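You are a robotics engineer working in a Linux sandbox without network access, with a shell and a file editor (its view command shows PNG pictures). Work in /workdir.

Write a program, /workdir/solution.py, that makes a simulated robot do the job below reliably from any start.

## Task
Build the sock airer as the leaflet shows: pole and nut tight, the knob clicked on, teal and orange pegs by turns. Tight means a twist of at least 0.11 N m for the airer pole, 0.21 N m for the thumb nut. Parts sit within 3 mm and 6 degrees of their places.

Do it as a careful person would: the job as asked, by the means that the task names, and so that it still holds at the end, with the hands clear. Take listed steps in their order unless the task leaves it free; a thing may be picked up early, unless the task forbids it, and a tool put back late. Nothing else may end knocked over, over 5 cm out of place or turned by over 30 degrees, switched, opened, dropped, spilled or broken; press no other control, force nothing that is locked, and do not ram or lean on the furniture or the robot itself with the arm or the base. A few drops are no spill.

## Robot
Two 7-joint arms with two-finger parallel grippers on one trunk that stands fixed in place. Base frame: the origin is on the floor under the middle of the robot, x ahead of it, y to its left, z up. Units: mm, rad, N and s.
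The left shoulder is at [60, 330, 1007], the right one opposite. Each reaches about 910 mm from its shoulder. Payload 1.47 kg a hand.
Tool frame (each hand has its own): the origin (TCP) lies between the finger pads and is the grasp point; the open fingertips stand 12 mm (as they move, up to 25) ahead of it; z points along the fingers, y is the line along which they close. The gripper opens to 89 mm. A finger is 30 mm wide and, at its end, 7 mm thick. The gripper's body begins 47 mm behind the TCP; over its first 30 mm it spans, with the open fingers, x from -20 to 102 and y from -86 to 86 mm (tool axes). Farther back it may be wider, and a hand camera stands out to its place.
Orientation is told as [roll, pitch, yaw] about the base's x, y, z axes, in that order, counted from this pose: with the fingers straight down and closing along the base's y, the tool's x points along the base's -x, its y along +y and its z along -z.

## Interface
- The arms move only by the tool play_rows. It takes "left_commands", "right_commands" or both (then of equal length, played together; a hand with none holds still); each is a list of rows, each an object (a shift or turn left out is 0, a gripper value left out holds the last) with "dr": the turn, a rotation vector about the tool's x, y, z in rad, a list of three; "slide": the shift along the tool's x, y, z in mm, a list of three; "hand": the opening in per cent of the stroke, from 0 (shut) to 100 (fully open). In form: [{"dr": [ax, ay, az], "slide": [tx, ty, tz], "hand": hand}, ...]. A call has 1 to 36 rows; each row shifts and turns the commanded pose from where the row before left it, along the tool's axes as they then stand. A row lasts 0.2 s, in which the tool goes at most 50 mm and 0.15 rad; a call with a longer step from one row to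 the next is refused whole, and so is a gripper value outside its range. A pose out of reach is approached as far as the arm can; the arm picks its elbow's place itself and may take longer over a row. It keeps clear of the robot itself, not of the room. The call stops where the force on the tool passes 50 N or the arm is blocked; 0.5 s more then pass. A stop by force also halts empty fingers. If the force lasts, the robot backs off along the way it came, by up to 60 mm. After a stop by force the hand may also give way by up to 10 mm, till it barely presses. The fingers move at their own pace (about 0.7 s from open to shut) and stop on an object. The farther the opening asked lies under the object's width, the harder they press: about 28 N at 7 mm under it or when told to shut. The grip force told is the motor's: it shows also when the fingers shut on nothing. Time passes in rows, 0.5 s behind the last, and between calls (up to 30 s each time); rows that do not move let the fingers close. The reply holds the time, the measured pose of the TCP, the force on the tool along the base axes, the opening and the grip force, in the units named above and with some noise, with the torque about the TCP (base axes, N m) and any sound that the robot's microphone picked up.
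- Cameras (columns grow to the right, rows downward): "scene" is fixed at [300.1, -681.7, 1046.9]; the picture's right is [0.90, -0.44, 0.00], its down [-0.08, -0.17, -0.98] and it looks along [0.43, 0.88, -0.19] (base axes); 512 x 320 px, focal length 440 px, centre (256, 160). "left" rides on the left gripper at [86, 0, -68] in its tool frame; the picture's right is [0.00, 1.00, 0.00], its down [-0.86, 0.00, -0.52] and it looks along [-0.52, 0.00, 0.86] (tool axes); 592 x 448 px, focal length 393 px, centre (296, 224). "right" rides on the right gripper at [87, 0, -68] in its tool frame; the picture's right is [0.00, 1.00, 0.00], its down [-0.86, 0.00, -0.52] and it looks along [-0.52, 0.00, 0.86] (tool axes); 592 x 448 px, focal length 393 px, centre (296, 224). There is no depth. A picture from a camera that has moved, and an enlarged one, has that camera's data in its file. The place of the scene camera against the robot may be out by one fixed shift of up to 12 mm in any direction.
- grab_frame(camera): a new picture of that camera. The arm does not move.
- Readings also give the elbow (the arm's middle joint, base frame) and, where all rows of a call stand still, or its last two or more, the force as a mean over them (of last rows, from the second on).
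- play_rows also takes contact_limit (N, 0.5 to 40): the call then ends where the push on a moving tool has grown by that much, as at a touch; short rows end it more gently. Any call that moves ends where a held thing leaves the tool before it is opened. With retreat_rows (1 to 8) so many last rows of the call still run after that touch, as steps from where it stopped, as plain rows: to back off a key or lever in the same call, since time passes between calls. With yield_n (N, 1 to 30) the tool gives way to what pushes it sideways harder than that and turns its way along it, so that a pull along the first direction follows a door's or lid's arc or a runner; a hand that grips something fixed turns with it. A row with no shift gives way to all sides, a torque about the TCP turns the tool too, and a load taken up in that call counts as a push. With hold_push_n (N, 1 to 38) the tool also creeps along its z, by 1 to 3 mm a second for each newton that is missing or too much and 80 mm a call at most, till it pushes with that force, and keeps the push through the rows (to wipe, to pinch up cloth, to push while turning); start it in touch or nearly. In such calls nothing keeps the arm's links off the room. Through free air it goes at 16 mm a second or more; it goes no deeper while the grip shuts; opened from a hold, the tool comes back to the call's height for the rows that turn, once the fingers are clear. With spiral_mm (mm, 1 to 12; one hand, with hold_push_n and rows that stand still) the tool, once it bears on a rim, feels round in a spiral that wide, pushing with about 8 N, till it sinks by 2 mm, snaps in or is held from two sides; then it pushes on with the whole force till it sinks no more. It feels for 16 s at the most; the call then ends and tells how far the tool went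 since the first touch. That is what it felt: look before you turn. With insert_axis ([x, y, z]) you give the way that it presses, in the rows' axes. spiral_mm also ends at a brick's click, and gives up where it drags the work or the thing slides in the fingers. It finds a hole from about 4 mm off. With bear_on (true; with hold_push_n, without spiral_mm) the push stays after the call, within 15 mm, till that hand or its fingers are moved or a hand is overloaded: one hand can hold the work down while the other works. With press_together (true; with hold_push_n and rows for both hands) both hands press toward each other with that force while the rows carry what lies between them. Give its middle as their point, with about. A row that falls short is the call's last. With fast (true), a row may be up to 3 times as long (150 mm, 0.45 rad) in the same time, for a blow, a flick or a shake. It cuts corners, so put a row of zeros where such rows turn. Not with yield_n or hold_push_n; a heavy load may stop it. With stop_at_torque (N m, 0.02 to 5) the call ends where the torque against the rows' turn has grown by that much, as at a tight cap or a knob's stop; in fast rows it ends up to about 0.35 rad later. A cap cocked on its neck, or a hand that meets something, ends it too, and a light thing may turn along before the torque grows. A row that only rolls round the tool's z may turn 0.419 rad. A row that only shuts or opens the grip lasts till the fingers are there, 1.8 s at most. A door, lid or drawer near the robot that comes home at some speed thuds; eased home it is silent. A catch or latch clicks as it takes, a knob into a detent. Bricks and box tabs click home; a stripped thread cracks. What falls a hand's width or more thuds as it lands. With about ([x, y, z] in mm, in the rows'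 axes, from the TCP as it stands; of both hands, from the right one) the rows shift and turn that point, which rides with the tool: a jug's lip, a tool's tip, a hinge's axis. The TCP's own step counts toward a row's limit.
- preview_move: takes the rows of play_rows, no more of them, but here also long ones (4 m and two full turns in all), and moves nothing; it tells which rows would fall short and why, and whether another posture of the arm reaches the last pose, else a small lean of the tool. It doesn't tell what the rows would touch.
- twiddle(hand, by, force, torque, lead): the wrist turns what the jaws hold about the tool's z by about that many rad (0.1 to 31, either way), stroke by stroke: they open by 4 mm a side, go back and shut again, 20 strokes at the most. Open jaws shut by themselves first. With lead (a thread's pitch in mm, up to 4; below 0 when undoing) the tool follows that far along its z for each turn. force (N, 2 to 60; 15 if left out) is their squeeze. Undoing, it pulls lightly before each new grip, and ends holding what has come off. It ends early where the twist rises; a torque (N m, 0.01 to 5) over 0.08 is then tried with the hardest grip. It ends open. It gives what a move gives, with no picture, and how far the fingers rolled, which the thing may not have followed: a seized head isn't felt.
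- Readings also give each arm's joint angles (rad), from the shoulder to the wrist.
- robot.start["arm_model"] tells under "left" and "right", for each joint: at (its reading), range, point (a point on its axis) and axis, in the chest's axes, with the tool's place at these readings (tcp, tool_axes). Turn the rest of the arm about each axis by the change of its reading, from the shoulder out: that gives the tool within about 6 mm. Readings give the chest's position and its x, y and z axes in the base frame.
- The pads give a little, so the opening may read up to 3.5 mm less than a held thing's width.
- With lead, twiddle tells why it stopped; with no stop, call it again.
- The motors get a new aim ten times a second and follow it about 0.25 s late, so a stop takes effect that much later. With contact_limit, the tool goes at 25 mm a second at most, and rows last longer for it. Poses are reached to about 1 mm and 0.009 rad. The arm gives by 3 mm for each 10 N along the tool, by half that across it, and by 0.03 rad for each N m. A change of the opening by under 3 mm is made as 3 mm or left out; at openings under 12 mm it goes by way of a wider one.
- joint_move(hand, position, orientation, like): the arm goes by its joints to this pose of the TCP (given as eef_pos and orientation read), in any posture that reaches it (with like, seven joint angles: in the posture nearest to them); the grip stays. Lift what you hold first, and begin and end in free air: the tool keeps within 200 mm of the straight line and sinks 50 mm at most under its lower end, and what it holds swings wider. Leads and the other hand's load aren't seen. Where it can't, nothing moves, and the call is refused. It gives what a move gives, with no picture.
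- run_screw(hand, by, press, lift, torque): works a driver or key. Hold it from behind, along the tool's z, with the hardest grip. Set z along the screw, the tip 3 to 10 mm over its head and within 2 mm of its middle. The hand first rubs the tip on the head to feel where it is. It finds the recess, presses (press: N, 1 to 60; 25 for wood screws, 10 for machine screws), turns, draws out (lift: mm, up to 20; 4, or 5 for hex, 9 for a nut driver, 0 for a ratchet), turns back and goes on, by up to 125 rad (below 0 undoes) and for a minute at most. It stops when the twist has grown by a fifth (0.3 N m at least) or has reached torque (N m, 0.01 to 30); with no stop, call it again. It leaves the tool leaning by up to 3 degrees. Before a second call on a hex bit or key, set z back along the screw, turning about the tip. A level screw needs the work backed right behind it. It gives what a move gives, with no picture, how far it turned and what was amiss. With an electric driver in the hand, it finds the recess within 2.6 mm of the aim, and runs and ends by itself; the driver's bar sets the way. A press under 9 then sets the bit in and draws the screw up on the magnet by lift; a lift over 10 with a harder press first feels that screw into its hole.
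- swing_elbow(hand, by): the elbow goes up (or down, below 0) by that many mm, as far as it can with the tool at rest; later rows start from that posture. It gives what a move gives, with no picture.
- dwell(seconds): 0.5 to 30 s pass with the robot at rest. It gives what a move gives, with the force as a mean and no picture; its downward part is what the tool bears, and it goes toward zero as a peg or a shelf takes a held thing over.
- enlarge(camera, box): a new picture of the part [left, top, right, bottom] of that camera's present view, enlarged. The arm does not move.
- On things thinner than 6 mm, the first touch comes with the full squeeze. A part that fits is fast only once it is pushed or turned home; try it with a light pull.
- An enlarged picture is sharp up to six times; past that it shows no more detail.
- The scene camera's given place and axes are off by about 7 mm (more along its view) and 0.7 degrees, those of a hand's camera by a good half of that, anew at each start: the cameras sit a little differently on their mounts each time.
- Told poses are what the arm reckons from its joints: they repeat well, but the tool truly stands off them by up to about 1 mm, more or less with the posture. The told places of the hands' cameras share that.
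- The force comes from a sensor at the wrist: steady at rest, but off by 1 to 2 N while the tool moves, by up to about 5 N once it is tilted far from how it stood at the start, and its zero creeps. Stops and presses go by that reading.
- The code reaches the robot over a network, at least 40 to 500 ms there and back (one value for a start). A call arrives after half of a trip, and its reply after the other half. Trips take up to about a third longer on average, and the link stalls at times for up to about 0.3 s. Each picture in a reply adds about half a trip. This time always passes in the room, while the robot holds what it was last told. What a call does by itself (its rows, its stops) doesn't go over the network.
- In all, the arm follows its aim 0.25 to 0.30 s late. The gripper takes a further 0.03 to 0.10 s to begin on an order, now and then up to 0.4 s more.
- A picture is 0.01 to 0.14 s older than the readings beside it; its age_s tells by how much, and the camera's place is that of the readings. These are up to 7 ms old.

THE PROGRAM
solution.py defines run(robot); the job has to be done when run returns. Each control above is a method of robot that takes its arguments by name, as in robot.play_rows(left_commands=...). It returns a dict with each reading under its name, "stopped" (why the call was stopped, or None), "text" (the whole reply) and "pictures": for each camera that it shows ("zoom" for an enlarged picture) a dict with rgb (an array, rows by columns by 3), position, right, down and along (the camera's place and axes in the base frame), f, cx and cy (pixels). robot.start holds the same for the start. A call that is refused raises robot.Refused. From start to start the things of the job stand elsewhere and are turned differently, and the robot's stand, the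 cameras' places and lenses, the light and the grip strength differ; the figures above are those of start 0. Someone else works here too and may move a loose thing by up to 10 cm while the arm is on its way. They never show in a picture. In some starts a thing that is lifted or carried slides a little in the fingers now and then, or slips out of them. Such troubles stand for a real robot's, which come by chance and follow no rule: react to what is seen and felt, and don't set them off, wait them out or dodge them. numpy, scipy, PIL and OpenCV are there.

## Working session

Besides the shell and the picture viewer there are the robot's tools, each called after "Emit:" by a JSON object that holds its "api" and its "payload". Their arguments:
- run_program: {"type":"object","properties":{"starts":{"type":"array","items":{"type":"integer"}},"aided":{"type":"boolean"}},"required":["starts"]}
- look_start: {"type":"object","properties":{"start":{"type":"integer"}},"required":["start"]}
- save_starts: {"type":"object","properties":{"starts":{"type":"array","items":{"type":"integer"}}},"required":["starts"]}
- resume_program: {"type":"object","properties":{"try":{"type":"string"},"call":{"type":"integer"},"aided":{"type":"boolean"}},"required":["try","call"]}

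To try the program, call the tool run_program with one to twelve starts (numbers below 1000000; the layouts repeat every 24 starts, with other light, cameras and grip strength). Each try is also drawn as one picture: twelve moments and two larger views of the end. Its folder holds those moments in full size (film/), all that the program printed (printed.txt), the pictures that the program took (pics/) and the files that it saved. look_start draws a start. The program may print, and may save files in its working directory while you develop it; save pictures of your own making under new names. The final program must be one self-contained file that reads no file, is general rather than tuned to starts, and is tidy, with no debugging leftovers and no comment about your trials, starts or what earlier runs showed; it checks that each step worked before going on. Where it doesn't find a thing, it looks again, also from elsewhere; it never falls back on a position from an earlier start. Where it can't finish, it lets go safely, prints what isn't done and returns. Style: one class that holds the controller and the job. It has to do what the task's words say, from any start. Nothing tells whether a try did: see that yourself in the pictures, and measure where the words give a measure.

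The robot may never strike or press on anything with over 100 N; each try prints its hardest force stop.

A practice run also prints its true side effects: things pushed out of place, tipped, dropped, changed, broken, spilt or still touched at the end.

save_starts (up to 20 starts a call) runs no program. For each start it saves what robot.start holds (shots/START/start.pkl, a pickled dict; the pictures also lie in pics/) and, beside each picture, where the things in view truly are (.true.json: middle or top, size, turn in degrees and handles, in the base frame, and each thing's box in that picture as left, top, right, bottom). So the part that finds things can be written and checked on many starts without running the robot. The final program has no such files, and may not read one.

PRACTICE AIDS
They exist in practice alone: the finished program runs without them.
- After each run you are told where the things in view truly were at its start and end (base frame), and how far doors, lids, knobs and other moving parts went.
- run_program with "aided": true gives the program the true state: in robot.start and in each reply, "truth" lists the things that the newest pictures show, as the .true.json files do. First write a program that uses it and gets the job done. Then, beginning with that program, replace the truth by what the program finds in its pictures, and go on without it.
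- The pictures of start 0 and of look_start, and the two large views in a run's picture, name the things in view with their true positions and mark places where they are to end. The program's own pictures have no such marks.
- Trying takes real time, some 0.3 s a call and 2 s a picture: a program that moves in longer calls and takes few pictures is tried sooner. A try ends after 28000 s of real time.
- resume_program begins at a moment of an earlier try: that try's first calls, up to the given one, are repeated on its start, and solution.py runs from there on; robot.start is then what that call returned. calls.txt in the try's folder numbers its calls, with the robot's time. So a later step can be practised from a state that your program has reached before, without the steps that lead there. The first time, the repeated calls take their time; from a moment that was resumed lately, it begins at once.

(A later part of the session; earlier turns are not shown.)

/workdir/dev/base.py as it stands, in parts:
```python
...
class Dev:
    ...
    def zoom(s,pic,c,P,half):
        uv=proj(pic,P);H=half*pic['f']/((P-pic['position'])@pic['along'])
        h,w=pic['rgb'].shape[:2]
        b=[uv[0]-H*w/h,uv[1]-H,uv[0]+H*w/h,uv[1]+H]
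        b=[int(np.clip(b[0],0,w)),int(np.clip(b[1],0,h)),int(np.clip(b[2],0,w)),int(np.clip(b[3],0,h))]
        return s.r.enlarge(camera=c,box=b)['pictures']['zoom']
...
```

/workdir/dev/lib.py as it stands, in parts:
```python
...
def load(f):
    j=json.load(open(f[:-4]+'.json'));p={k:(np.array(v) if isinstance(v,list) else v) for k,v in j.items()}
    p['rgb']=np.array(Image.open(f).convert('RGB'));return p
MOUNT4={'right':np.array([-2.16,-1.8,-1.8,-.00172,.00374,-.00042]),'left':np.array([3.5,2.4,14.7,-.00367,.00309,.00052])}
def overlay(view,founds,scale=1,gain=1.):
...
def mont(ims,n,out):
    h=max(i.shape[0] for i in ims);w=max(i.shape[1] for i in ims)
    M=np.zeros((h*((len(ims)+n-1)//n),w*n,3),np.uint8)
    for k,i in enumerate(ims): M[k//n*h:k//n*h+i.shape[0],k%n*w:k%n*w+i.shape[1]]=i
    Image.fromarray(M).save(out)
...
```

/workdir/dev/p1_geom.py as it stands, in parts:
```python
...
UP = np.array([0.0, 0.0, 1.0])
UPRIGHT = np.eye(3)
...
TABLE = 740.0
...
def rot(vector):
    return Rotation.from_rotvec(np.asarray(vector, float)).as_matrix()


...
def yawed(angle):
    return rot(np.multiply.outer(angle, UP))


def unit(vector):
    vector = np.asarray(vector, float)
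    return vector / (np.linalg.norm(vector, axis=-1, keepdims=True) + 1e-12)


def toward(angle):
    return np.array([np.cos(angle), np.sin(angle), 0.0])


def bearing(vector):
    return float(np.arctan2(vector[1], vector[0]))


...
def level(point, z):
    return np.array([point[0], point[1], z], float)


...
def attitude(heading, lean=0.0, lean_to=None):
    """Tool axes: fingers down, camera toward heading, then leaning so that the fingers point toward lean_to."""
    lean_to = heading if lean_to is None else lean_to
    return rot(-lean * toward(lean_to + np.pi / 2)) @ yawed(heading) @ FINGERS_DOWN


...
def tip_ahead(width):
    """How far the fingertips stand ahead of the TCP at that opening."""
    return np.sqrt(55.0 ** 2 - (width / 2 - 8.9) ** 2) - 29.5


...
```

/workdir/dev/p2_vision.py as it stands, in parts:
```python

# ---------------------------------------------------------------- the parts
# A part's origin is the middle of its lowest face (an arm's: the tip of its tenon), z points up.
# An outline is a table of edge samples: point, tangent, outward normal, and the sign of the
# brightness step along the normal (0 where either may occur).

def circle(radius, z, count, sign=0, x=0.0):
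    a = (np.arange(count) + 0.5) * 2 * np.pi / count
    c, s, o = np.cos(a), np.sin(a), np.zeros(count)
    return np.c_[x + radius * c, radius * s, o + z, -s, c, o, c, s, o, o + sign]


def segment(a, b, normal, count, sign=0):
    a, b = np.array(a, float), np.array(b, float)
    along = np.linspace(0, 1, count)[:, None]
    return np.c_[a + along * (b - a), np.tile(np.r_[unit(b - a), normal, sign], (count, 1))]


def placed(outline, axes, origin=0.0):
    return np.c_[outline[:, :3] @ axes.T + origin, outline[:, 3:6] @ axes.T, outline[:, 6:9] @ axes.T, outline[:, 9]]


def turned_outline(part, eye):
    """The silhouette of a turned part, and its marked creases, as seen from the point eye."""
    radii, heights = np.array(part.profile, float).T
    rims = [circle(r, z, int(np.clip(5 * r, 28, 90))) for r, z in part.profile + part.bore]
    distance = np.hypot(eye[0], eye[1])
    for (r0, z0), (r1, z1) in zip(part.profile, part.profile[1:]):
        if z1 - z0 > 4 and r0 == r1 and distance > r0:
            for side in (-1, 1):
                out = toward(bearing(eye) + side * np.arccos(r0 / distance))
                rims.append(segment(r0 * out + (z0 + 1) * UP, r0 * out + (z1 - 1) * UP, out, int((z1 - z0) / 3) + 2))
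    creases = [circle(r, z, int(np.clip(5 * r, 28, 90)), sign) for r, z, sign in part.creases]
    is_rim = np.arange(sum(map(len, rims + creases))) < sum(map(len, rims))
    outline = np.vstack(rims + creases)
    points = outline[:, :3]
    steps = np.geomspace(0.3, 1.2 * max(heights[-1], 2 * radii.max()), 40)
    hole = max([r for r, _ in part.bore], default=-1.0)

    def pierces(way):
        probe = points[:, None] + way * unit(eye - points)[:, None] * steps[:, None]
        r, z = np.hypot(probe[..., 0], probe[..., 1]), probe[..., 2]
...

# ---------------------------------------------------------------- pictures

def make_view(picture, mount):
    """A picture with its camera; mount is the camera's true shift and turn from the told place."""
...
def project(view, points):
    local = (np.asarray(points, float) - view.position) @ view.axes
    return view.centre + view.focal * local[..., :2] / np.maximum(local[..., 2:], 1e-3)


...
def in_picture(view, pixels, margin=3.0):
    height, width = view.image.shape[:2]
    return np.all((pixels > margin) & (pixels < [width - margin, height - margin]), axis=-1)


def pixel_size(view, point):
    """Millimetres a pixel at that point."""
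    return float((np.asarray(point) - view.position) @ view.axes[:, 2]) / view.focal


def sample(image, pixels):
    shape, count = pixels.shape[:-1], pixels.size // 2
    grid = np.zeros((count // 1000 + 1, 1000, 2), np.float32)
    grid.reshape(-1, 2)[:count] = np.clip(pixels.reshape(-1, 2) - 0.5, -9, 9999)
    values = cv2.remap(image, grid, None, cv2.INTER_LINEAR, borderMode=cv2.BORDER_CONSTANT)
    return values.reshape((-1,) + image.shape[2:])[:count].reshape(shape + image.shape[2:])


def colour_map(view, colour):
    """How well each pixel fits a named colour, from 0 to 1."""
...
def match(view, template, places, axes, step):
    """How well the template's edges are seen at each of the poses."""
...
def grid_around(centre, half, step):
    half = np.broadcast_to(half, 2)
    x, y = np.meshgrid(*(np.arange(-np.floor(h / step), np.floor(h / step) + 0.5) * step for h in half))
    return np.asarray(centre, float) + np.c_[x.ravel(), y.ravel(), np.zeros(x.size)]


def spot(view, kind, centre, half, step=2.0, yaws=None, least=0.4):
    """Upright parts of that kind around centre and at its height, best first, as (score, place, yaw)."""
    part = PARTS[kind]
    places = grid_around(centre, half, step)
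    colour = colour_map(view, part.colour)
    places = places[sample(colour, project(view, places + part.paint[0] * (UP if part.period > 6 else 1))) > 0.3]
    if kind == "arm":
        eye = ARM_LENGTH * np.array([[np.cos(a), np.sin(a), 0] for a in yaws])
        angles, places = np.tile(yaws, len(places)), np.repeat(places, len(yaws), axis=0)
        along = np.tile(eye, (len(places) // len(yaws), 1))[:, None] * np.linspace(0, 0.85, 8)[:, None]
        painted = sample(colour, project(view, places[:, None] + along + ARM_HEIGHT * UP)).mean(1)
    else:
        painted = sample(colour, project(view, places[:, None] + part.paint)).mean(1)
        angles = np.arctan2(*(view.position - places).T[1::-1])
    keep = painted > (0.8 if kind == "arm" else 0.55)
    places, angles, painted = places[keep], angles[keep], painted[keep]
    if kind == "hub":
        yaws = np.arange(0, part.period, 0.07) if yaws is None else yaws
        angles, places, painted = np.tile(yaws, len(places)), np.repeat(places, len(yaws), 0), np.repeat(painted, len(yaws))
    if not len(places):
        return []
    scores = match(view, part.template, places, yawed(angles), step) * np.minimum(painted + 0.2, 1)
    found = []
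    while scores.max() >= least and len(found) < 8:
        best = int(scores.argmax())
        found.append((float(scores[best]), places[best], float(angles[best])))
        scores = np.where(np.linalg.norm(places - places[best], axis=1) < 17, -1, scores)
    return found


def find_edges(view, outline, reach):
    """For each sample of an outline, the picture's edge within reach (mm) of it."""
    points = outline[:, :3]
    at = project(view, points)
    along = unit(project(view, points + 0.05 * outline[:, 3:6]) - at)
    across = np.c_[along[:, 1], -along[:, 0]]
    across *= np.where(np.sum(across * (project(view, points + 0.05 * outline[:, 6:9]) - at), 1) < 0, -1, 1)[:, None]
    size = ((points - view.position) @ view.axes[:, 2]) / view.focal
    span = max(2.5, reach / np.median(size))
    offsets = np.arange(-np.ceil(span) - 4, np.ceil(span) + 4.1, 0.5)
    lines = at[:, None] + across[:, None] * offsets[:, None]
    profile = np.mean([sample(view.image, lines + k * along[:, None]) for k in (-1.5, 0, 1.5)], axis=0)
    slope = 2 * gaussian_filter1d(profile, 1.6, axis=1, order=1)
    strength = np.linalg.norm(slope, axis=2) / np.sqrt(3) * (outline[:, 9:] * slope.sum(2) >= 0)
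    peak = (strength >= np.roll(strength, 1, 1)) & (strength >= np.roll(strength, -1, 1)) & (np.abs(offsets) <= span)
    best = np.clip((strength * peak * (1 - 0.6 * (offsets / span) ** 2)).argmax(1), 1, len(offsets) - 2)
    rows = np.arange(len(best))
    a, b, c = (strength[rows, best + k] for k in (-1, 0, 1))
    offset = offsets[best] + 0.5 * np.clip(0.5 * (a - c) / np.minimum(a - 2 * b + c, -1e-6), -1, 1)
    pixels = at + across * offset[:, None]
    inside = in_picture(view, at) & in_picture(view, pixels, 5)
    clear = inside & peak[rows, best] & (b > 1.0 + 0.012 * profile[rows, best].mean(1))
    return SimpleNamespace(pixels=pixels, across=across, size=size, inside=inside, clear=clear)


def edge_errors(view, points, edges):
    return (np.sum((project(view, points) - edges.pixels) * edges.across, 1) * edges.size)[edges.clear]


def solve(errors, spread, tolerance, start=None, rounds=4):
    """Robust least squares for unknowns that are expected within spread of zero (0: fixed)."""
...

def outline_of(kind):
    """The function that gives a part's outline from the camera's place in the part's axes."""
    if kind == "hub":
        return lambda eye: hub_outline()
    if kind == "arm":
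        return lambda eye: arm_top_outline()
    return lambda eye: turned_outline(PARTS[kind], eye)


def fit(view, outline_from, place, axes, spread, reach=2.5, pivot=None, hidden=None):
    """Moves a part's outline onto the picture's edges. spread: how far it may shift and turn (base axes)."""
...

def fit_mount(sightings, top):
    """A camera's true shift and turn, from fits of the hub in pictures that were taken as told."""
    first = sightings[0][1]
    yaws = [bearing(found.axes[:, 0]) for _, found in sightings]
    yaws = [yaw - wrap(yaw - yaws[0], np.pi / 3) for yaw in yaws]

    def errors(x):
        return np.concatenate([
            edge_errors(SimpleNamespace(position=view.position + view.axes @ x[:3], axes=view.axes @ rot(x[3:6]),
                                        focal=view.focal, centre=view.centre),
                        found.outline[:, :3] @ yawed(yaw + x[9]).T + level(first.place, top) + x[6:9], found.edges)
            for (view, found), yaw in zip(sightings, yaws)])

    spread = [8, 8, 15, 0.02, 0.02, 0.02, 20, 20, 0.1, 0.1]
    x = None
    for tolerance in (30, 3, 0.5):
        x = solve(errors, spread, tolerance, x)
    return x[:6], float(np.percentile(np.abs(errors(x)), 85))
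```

View /tmp/m1.png

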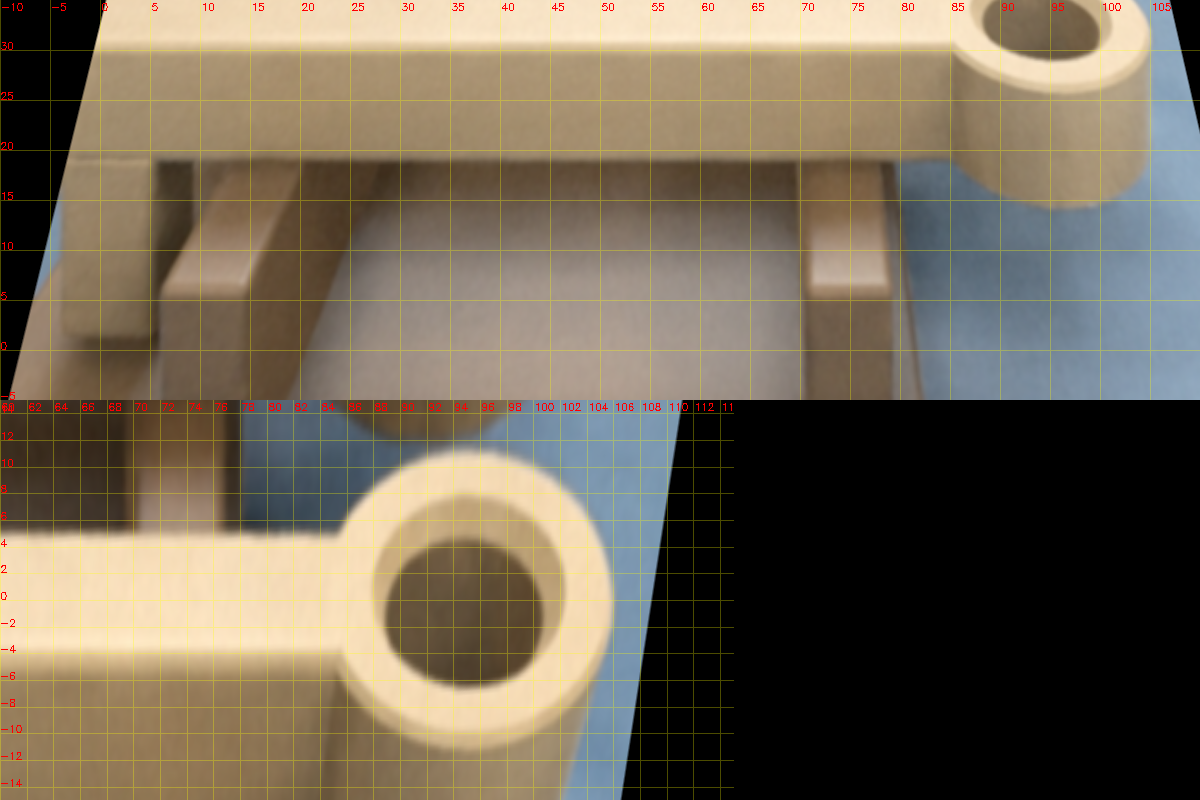

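```bash
cd /workdir && python3 - <<'EOF'
s=open('/workdir/dev/p2_vision.py').read()
pictures=s[s.index('# ---------------------------------------------------------------- pictures'):]
parts='''

# ---------------------------------------------------------------- the parts
# A part's origin is the middle of its lowest face (an arm's: the tip of its tenon), z points up.
# An outline is a table of edge samples: point, tangent, outward normal, and the sign of the
# brightness step along the normal (0 where either may occur).

SOCKET, SOCKET_RADIUS, HUB_HEIGHT = 10.5, 20.0, 24.0
ARM_LENGTH, ARM_HEIGHT, TENON = 95.0, 30.0, 18.0
POLE_LENGTH, PEG_SHANK = 186.0, 57.0


def circle(radius, z, count, sign=0, x=0.0):
    a = (np.arange(count) + 0.5) * 2 * np.pi / count
    c, s, o = np.cos(a), np.sin(a), np.zeros(count)
    return np.c_[x + radius * c, radius * s, o + z, -s, c, o, c, s, o, o + sign]


def segment(a, b, normal, count, sign=0):
    a, b = np.array(a, float), np.array(b, float)
    along = np.linspace(0, 1, count)[:, None]
    return np.c_[a + along * (b - a), np.tile(np.r_[unit(b - a), normal, sign], (count, 1))]


def placed(outline, axes, origin=0.0):
    return np.c_[outline[:, :3] @ axes.T + origin, outline[:, 3:6] @ axes.T, outline[:, 6:9] @ axes.T, outline[:, 9]]


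def turned_outline(part, eye):
    """The silhouette of a turned part, and its marked creases, as seen from the point eye."""
    radii, heights = np.array(part.profile, float).T
    rims = [circle(r, z, int(np.clip(5 * r, 32, 90))) for r, z in part.profile + part.bore]
    distance = np.hypot(eye[0], eye[1])
    for (r0, z0), (r1, z1) in zip(part.profile, part.profile[1:]):
        if z1 - z0 > 4 and r0 == r1 and distance > r0:
            count = int((z1 - z0) * distance / np.linalg.norm(eye - z1 * UP) / 1.5) + 2
            for side in (-1, 1):
                out = toward(bearing(eye) + side * np.arccos(r0 / distance))
                rims.append(segment(r0 * out + (z0 + 1) * UP, r0 * out + (z1 - 1) * UP, out, min(count, 30)))
    creases = [circle(r, z, int(np.clip(5 * r, 32, 90)), sign) for r, z, sign in part.creases]
    is_rim = np.arange(sum(map(len, rims + creases))) < sum(map(len, rims))
    outline = np.vstack(rims + creases)
    points = outline[:, :3]
    hole = max([r for r, _ in part.bore], default=-1.0)

    def pierces(steps):
        probe = points[:, None] + unit(eye - points)[:, None] * steps[:, None]
        r, z = np.hypot(probe[..., 0], probe[..., 1]), probe[..., 2]
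        body = (r < np.interp(z, heights, radii) - 0.02) & (z > 0.02) & (z < heights[-1] - 0.02)
        if part.bore:
            body &= (r > hole + 0.02) & ((r > hole + 1) | ((z > part.bore[0][1]) & (z < part.bore[-1][1])))
        return body.any(axis=1)

    in_front = pierces(np.geomspace(0.3, 1.2 * max(heights[-1], 2 * radii.max()), 40))
    return outline[~in_front & ~(is_rim & pierces(-np.geomspace(0.3, 2.0, 4)))]


def hub_outline():
    half, inset = SOCKET / 2, SOCKET / 2 - 1.2
    sides = [segment((s * half, -inset, 0), (s * half, inset, 0), (s, 0, 0), 4, 1) for s in (-1, 1)]
    sides += [segment((-inset, s * half, 0), (inset, s * half, 0), (0, s, 0), 4, 1) for s in (-1, 1)]
    socket = placed(np.vstack(sides), UPRIGHT, np.array([SOCKET_RADIUS, 0, HUB_HEIGHT]))
    rims = [circle(29.5, HUB_HEIGHT, 60), circle(5.5, HUB_HEIGHT, 16, 1)]
    return np.vstack(rims + [placed(socket, yawed(k * np.pi / 3)) for k in range(6)])


def arm_outline(eye=None):
    """The top of an arm, and its tenon where the eye looks at that end."""
    ring = circle(10.8, ARM_HEIGHT - 0.3, 48, x=ARM_LENGTH)
    edges = [ring[ring[:, 0] > ARM_LENGTH - 8], circle(7.2, ARM_HEIGHT, 32, 1, ARM_LENGTH)]
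    edges += [segment((-3, 4.8 * s, ARM_HEIGHT - 0.3), (82, 4.8 * s, ARM_HEIGHT - 0.3), (0, s, 0), 24) for s in (-1, 1)]
    edges.append(segment((-4.7, -3.5, ARM_HEIGHT - 0.3), (-4.7, 3.5, ARM_HEIGHT - 0.3), (-1, 0, 0), 10))
    if eye is not None and eye[0] < -20:
        edges += [segment((-4.8, 4.9 * s, 4), (-4.8, 4.9 * s, ARM_HEIGHT - 2), (0, s, 0), 12) for s in (-1, 1)]
        edges.append(segment((-5, -3.5, 2), (-5, 3.5, 2), (-1, 0, 0), 10))
    return np.vstack(edges)


def outline_of(kind, eye):
    """The edges of a part as seen from the point eye, in the part's axes."""
    if kind == "hub":
        return hub_outline()
    return arm_outline(eye) if kind == "arm" else turned_outline(PARTS[kind], eye)


def spots(radius, z, count=8, x=0.0):
    return circle(radius, z, count, x=x)[:, :3]


def turned_part(profile, bore=(), creases=(), **facts):
    """A part of revolution. shell: points all over it; boxes: boxes that hold it."""
    steps = list(zip(profile, profile[1:] + [(0.0, profile[-1][1])]))
    shell = [spots(r, z, int(r) + 4) for a, b in steps
             for r, z in np.linspace(a, b, int(np.hypot(a[0] - b[0], a[1] - b[1]) / 7) + 1, endpoint=False)]
    boxes = [[(-r * c, r * c), (-r * s, r * s), (a[1], b[1])] for a, b in steps if b[1] - a[1] > 0.3
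             for r in [max(a[0], b[0])] for c, s in ((1, 0.42), (0.8, 0.8), (0.42, 1))]
    return SimpleNamespace(profile=list(profile), bore=list(bore), creases=list(creases), height=profile[-1][1],
                           radius=max(r for r, _ in profile), shell=np.vstack(shell), boxes=np.array(boxes), **facts)


def peg_part(colour):
    return turned_part([(4.5, 0), (5.6, 2), (5.6, 56.9), (7.2, 57), (9, 58.6), (9, 69.6), (7.4, 73.6)],
                       creases=[(7.4, 73.6, 0)], count=3, rest=744.0, colour=colour, paint=spots(4, 73.6),
                       template=circle(9, 66, 24), width=18.0, play=10.0, bite=60.0, leans=(0.55, 0.7, 0.4, 0.85))


# count, rest: how many there are, and the height of their origin as they are laid out.
# colour, paint, template: the colour seen at the paint points, and the edges to search for.
# width, play, bite, leans: the width in the jaws, how much wider they open, the height at which
# the fingers end, and the leans of the tool that suit, best first.
PARTS = {
    "foot": turned_part(
        [(70, 0), (70, 9), (9, 17.9), (4, 18), (4, 31), (3, 32)], creases=[(3, 32, 0)],
        count=1, rest=TABLE, colour="white", paint=spots(50, 12, 12), template=circle(70, 8, 60),
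        width=8.0, play=28.0, bite=20.5, leans=(0.0, 0.2, 0.4, 0.6)),
    "pole": turned_part(
        [(9, 0), (9, 104), (5, 104.01), (5, 159.3), (4, 160), (4, 185), (3, POLE_LENGTH)],
        creases=[(3, POLE_LENGTH, 0)], count=1, rest=748.0, colour="white",
        paint=np.outer(np.arange(15, 100, 12), UP),
        template=np.vstack([segment((0, r * s, a), (0, r * s, b), (0, s, 0), n) for s in (-1, 1)
                            for r, a, b, n in ((9, 4, 100, 16), (5, 125, 158, 4))]
                           + [np.roll(circle(9, 0, 24), 5, axis=0)[:10]]),
        width=10.0, play=26.0, bite=120.0, leans=(0.65, 0.8, 0.9, 1.0)),
    "bush": turned_part(
        [(15.5, 0), (16, 0.5), (16, 9.5), (15.5, 10)], bore=[(5.5, 1), (5.5, 9)],
        count=1, rest=748.0, colour="dark", paint=spots(11, 10),
        template=np.vstack([circle(16, 9.5, 36), circle(6, 10, 8)]),
        width=32.0, play=14.0, bite=2.2, leans=(0.75, 0.6, 0.9, 1.0)),
    "hub": turned_part(
        [(29.5, 0), (29.5, HUB_HEIGHT)], count=1, rest=TABLE, colour="wood", paint=spots(11, HUB_HEIGHT),
        template=hub_outline()[::2], width=59.0, play=14.0, bite=4.0, leans=(0.6, 0.75, 0.45, 0.9)),
    "arm": SimpleNamespace(
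        count=6, rest=747.0, colour="wood", paint=np.array([[x, 0, ARM_HEIGHT] for x in range(0, 85, 12)], float),
        template=arm_outline()[::2], width=10.0, play=14.0, bite=20.0, leans=(0.0,), height=ARM_HEIGHT, radius=11.0,
        shell=np.vstack([[(x, y, z) for x in np.arange(-5, 86, 6) for y in (-5, 5) for z in (TENON, ARM_HEIGHT)],
                         spots(11, ARM_HEIGHT, 12, ARM_LENGTH), spots(11, TENON, 12, ARM_LENGTH), spots(7, 0, 4)]),
        boxes=np.array([[(-5, 85), (-5, 5), (TENON, ARM_HEIGHT)], [(-5, 5), (-5, 5), (0, TENON)],
                        [(84, 106), (-11, 11), (TENON, ARM_HEIGHT)]])),
    "disc": turned_part(
        [(25.2, 0), (26, 0.8), (26, 9.2), (25.2, 10)], bore=[(5.5, 1), (5.5, 9)],
        count=1, rest=748.0, colour="white", paint=spots(16, 10),
        template=np.vstack([circle(26, 9.5, 36), circle(5.7, 9, 12)]),
        width=52.0, play=14.0, bite=2.2, leans=(0.75, 0.6, 0.9, 1.0)),
    "nut": turned_part(
        [(8, 0), (8, 3.99), (15.2, 4), (15.2, 13.3), (14.5, 14)], creases=[(4.3, 14, 1)],
        count=1, rest=TABLE, colour="brass", paint=spots(9, 14),
        template=np.vstack([circle(14.8, 14, 28), circle(4.3, 14, 12)]),
        width=30.5, play=14.0, bite=3.0, leans=(0.6, 0.75, 0.45, 0.9)),
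    "knob": turned_part(
        [(8.6, 0), (8.6, 9), (11.2, 13), (12.2, 18), (12, 23.3), (8.4, 28), (3, 30.3)],
        count=1, rest=TABLE, colour="red", paint=spots(7, 20), template=circle(12.3, 20, 28),
        width=24.4, play=14.0, bite=7.0, leans=(0.3, 0.45, 0.15, 0.6, 0.75)),
    "teal peg": peg_part("teal"),
    "orange peg": peg_part("orange"),
}

# The height of each part's origin in the finished airer.
SEAT = {"foot": TABLE, "pole": 758.0, "bush": 862.0, "hub": 872.0, "arm": 878.0, "disc": 908.0, "nut": 918.0,
        "knob": 932.0, "teal peg": 908.0 - PEG_SHANK, "orange peg": 908.0 - PEG_SHANK}
POLE_TIP = SEAT["pole"] + POLE_LENGTH


def grasp(kind, lean):
    """The tool's position and axes, in the part's axes, as it holds the part."""
    part = PARTS[kind]
    tip = tip_ahead(part.width)
    if kind == "arm":
        return np.array([26.0, 0.0, part.bite + tip]), attitude(np.pi)
    axes = attitude(0.0, lean)
    on_axis, corner = axes @ [-15.5 * min(1.0, lean / 0.75), 0, tip], axes @ [-15.5, 0, tip]
    return np.array([-on_axis[0], 0.0, part.bite - corner[2]]), axes


'''
a=pictures.index('def spot(');b=pictures.index('def find_edges')
pictures=pictures[:a]+'''def spot(view, kind, centre, half, step=2.0, least=0.45):
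    """Upright parts of that kind around centre and at its height, best first, as (score, place, yaw)."""
    part = PARTS[kind]
    places = grid_around(centre, half, step)
    colour = colour_map(view, part.colour)
    places = places[sample(colour, project(view, places + part.paint[0])) > 0.3]
    if kind in ("arm", "hub"):
        yaws = np.arange(0, 2 * np.pi, 0.04) if kind == "arm" else np.arange(0, np.pi / 3, 0.07)
        paint = part.paint @ yawed(yaws).transpose(0, 2, 1)
        painted = np.array([sample(colour, project(view, places[:, None] + points)).mean(1) for points in paint])
        turn, index = np.nonzero(painted > (0.85 if kind == "arm" else 0.55))
        places, angles, painted = places[index], yaws[turn], painted[turn, index]
    else:
        painted = sample(colour, project(view, places[:, None] + part.paint)).mean(1)
        places, painted = places[painted > 0.55], painted[painted > 0.55]
        angles = np.arctan2(*(view.position - places).T[1::-1])
    if not len(places):
        return []
    scores = match(view, part.template, places, yawed(angles), step) * np.minimum(painted + 0.2, 1)
    found = []
    while scores.max() >= least and len(found) < part.count + 4:
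        best = int(scores.argmax())
        found.append((float(scores[best]), places[best], float(angles[best])))
        scores = np.where(np.linalg.norm(places - places[best], axis=1) < 17, -1, scores)
    return found


'''+pictures[b:]
a=pictures.index('def outline_of(');b=pictures.index('def fit_mount')
pictures=pictures[:a]+'''def fit(view, kind, place, axes, search, spread, frame=UPRIGHT, pivot=None, hidden=None):
    """Finds a part near a pose and moves its outline onto the picture's edges.

    search and spread are shifts along and turns about the axes of frame: how far to search,
    and how far the pose may then still change. hidden tells which points can't be seen.
    """
    pivot = place if pivot is None else pivot

    def pose(x):
        turn = rot(x[..., 3:] @ frame.T)
        return pivot + turn @ (place - pivot) + x[..., :3] @ frame.T, turn @ axes

    def visible(x):
        p, r = pose(x)
        outline = outline_of(kind, r.T @ (view.position - p))
        points = outline[:, :3] @ r.T + p
        keep = in_picture(view, project(view, points))
        return outline[keep if hidden is None else keep & ~hidden(points)]

    x = np.zeros(6)
    outline = visible(x)
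    nothing = SimpleNamespace(place=place, axes=axes, support=0.0)
    if len(outline) < 12:
        return nothing
    lever = np.percentile(np.linalg.norm(outline[:, :3] @ axes.T + place - pivot, axis=1), 90)
    step = max(0.8, 0.12 * max(search[:3]), 2 * pixel_size(view, pivot))
    steps = np.repeat([step, 1.3 * step / lever], 3)
    ranges = [np.arange(-np.floor(half / s), np.floor(half / s) + 0.5) * s for half, s in zip(search, steps)]
    trials = np.stack(np.meshgrid(*ranges), axis=-1).reshape(-1, 6)
    scores = match(view, outline[::len(outline) // 90 + 1], *pose(trials), step)
    x = trials[np.argmax(scores - 0.03 * np.linalg.norm(trials / (np.asarray(search) + 1e-9), axis=1))]
    for reach in (1.3 * step, 0.8 * step, 0.5, 0.35):
        outline = visible(x)
        if len(outline) < 12:
            return nothing
        edges = find_edges(view, placed(outline, *pose(x)[::-1]), reach)

        def errors(y):
            p, r = pose(y)
            return edge_errors(view, outline[:, :3] @ r.T + p, edges)

        x = solve(errors, spread, max(0.6 * reach, 0.8 * np.median(edges.size)), x)
    close = np.abs(errors(x)) < max(0.25, 0.7 * np.median(edges.size))
    place, axes = pose(x)
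    return SimpleNamespace(place=place, axes=axes, support=close.sum() / len(outline), outline=outline, edges=edges)


'''+pictures[b:]
open('/workdir/dev/p2_vision.py','w').write(parts+pictures)
EOF
cat > /tmp/t4.py <<'EOF'
import sys,glob,time;sys.path.insert(0,'/workdir/dev')
from lib import *
fs=sorted(glob.glob('/workdir/runs/011_start4/pics/*zoom.png'))+['/workdir/runs/008_start4/pics/196_zoom.png']
ims=[]
for f,h,kind,c in zip(fs,('right','right','right','left','left','right'),('teal peg','nut','knob','foot','arm','pole'),((647.4,-146.8),(553,34),(586,-64),(714,238),(574+50.5*np.sin(np.radians(5)),493+50.5),(593,195))):
    v=make_view(load(f),MOUNT4[h]);t=time.time()
    r=fit(v,kind,level(c,758 if kind=='pole' else PARTS[kind].rest),yawed(np.radians(-95)),[7,7,0,0,0,.06 if kind=='arm' else 0],[9,9,0,0,0,.1 if kind=='arm' else 0])
    print(kind,r.place,r.support,time.time()-t)
    ims.append(overlay(v,[r],1,1.4))
mont(ims,3,'/tmp/m1.png')
print({k:(len(p.shell),len(p.boxes)) for k,p in PARTS.items()})
L=pickle.load(open('/workdir/runs/010_start0/sv.pkl','rb'))
for p in L:
    t=time.time();v=make_view(p,np.zeros(6))
    print({k:[round(s[0],2) for s in spot(v,k,level((690,130),PARTS[k].rest),(260,520))] for k in PARTS},time.time()-t)
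EOF
python3 /tmp/t4.py
```

```text
teal peg [ 644.264 -146.471  744.   ] 0.9197080291970803 0.06712555885314941
nut [549.142  30.004 740.   ] 0.736 0.05032825469970703
knob [585.239 -67.234 740.   ] 0.6842105263157895 0.047441959381103516
foot [714.255 234.913 740.   ] 0.8223684210526315 0.04430198669433594
arm [578.151 543.267 747.   ] 0.7043478260869566 0.0586850643157959
pole [591.046 197.599 758.   ] 0.8974358974358975 0.04661369323730469
{'foot': (610, 12), 'pole': (336, 15), 'bush': (121, 9), 'hub': (237, 3), 'arm': (92, 3), 'disc': (196, 9), 'nut': (135, 9), 'knob': (102, 18), 'teal peg': (157, 15), 'orange peg': (157, 15)}
{'foot': [0.97], 'pole': [0.72], 'bush': [], 'hub': [], 'arm': [0.9, 0.9, 0.9, 0.9, 0.89, 0.88, 0.59, 0.57, 0.56, 0.51], 'disc': [], 'nut': [0.86, 0.53], 'knob': [], 'teal peg': [], 'orange peg': []} 1.5395293235778809
{'foot': [0.97], 'pole': [0.85, 0.56], 'bush': [0.77], 'hub': [0.8], 'arm': [], 'disc': [0.98], 'nut': [0.9, 0.48], 'knob': [0.93], 'teal peg': [0.94, 0.84, 0.62], 'orange peg': [0.8, 0.79, 0.65]} 1.932332992553711
{'foot': [], 'pole': [0.84], 'bush': [0.88], 'hub': [], 'arm': [], 'disc': [0.97], 'nut': [], 'knob': [], 'teal peg': [0.95, 0.83], 'orange peg': [0.88]} 1.9122092723846436
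{'foot': [0.97], 'pole': [], 'bush': [], 'hub': [0.84], 'arm': [0.46, 0.45], 'disc': [], 'nut': [0.94, 0.52], 'knob': [0.91], 'teal peg': [], 'orange peg': []} 0.8601570129394531
```

View /tmp/m1.png

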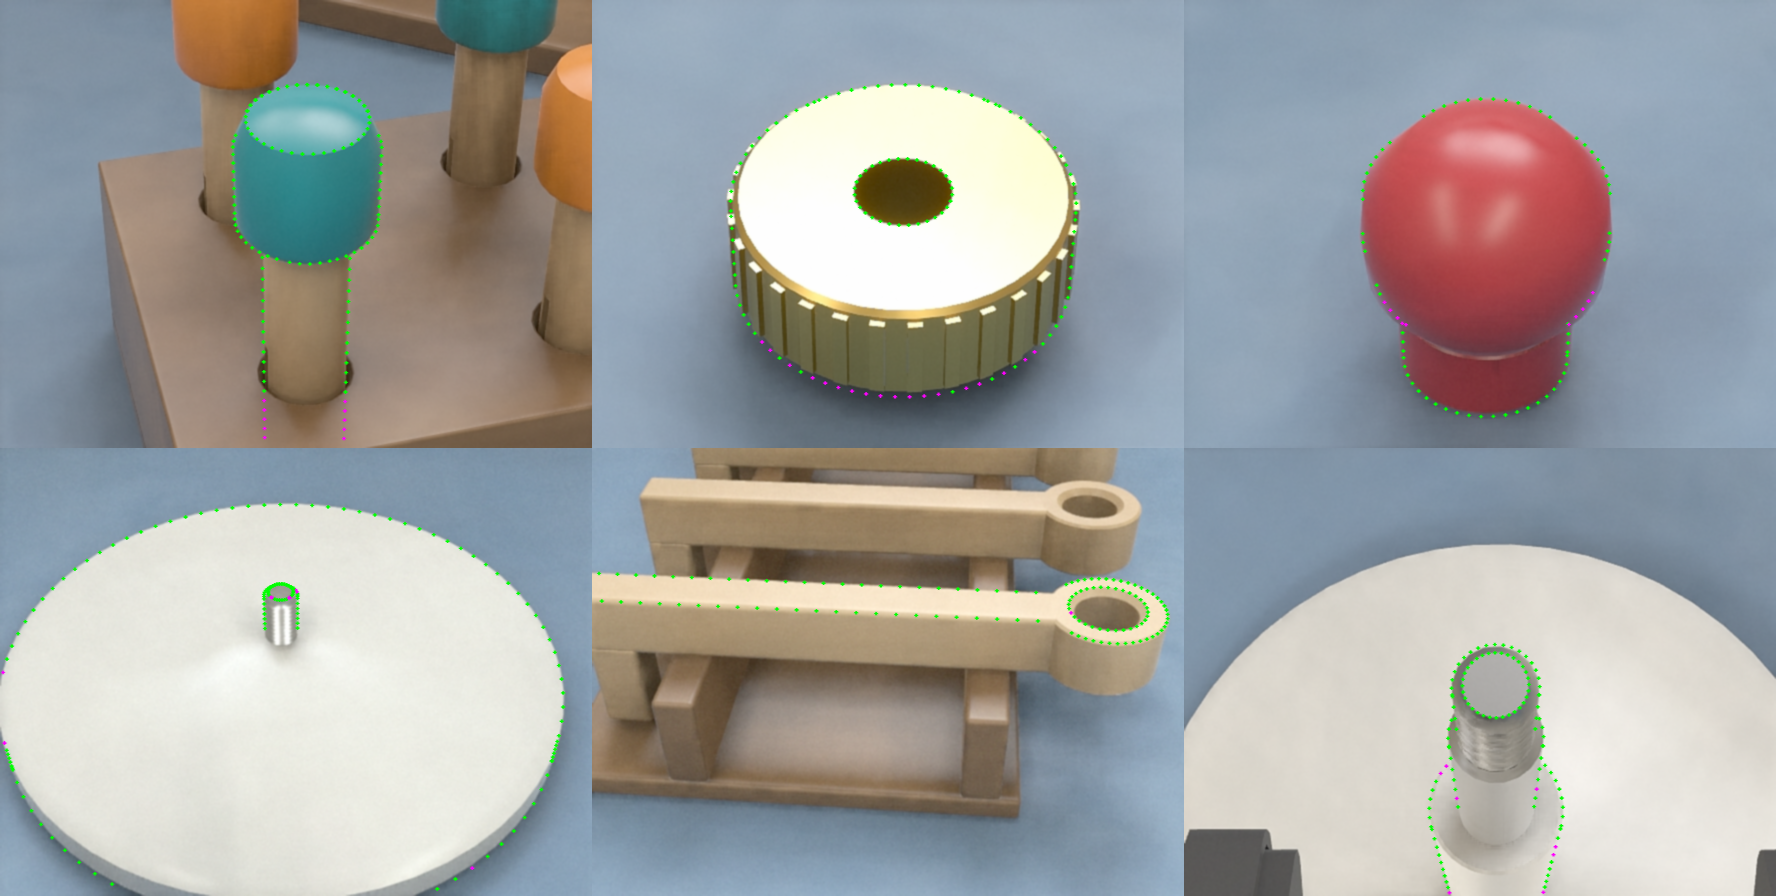

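Emit:
{"api": "run_program", "payload": {"starts": [4]}}

```text
start 4: the program ran to its end; ended at 700 s after 125 calls; force stops 0; side effects: none; picture: runs/012_start4/film.png
truly, at the start (base frame, mm): airer foot middle [714.0, 235.0, 756.0], turned -98.0 degrees; bearing bush middle [824.0, -127.0, 753.0], turned -96.0 degrees; airer hub middle [660.0, 46.0, 752.0], turned -112.0 degrees; airer arm middle [574.0, 493.0, 762.0], turned -95.0 degrees; dolly peg middle [644.0, -147.0, 781.0], turned -58.0 degrees; airer arm middle [616.0, 489.0, 762.0], turned -95.0 degrees; dolly peg middle [665.0, -181.0, 781.0], turned -58.0 degrees; airer arm middle [657.0, 485.0, 762.0], turned -95.0 degrees; dolly peg middle [686.0, -215.0, 781.0], turned -58.0 degrees; airer arm middle [699.0, 481.0, 762.0], turned -95.0 degrees; dolly peg middle [678.0, -126.0, 781.0], turned -58.0 degrees; airer arm middle [741.0, 478.0, 762.0], turned -95.0 degrees; dolly peg middle [699.0, -160.0, 781.0], turned -58.0 degrees; airer arm middle [783.0, 474.0, 762.0], turned -95.0 degrees; dolly peg middle [720.0, -194.0, 781.0], turned -58.0 degrees; clamp disc middle [831.0, -62.0, 753.0], turned -96.0 degrees
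truly, at the end (base frame, mm): airer foot middle [600.0, 210.0, 756.0], turned -102.0 degrees; bearing bush middle [824.0, -127.0, 753.0], turned -96.0 degrees; airer hub middle [660.0, 46.0, 752.0], turned -112.0 degrees; airer arm middle [574.0, 493.0, 762.0], turned -95.0 degrees; dolly peg middle [644.0, -147.0, 781.0], turned -58.0 degrees; airer arm middle [616.0, 489.0, 762.0], turned -95.0 degrees; dolly peg middle [665.0, -181.0, 781.0], turned -58.0 degrees; airer arm middle [657.0, 485.0, 762.0], turned -95.0 degrees; airer arm middle [699.0, 481.0, 762.0], turned -95.0 degrees; airer arm middle [741.0, 478.0, 762.0], turned -95.0 degrees; airer arm middle [783.0, 474.0, 762.0], turned -95.0 degrees; clamp disc middle [831.0, -62.0, 753.0], turned -96.0 degrees; airer pole middle [600.0, 210.0, 851.0], turned -52.0 degrees; thumb nut middle [549.0, 30.0, 747.0], turned -112.0 degrees; top knob middle [585.0, -67.0, 755.0], turned -101.0 degrees; arm rest middle [680.0, 499.0, 752.0], turned -95.0 degrees
CHECK step 1 call 54 t=142.2
CHECK step 2 call 74 t=182.8
Traceback (most recent call last):
  File "solution.py", line 1208, in run
    DEV.attempt(name, step) if RETRY else step()
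                                          ~~~~^^
  File "solution.py", line 1074, in fit_pole
    self.screw(self.find("pole", "fitted")[0], 0.16, POLE_TIP - 14)
    ~~~~~~~~~~^^^^^^^^^^^^^^^^^^^^^^^^^^^^^^^^^^^^^^^^^^^^^^^^^^^^^
  File "solution.py", line 1093, in screw
    raise RuntimeError(f"the {thing.kind} doesn't come tight")
RuntimeError: the pole doesn't come tight

real 488 cpu 19
```

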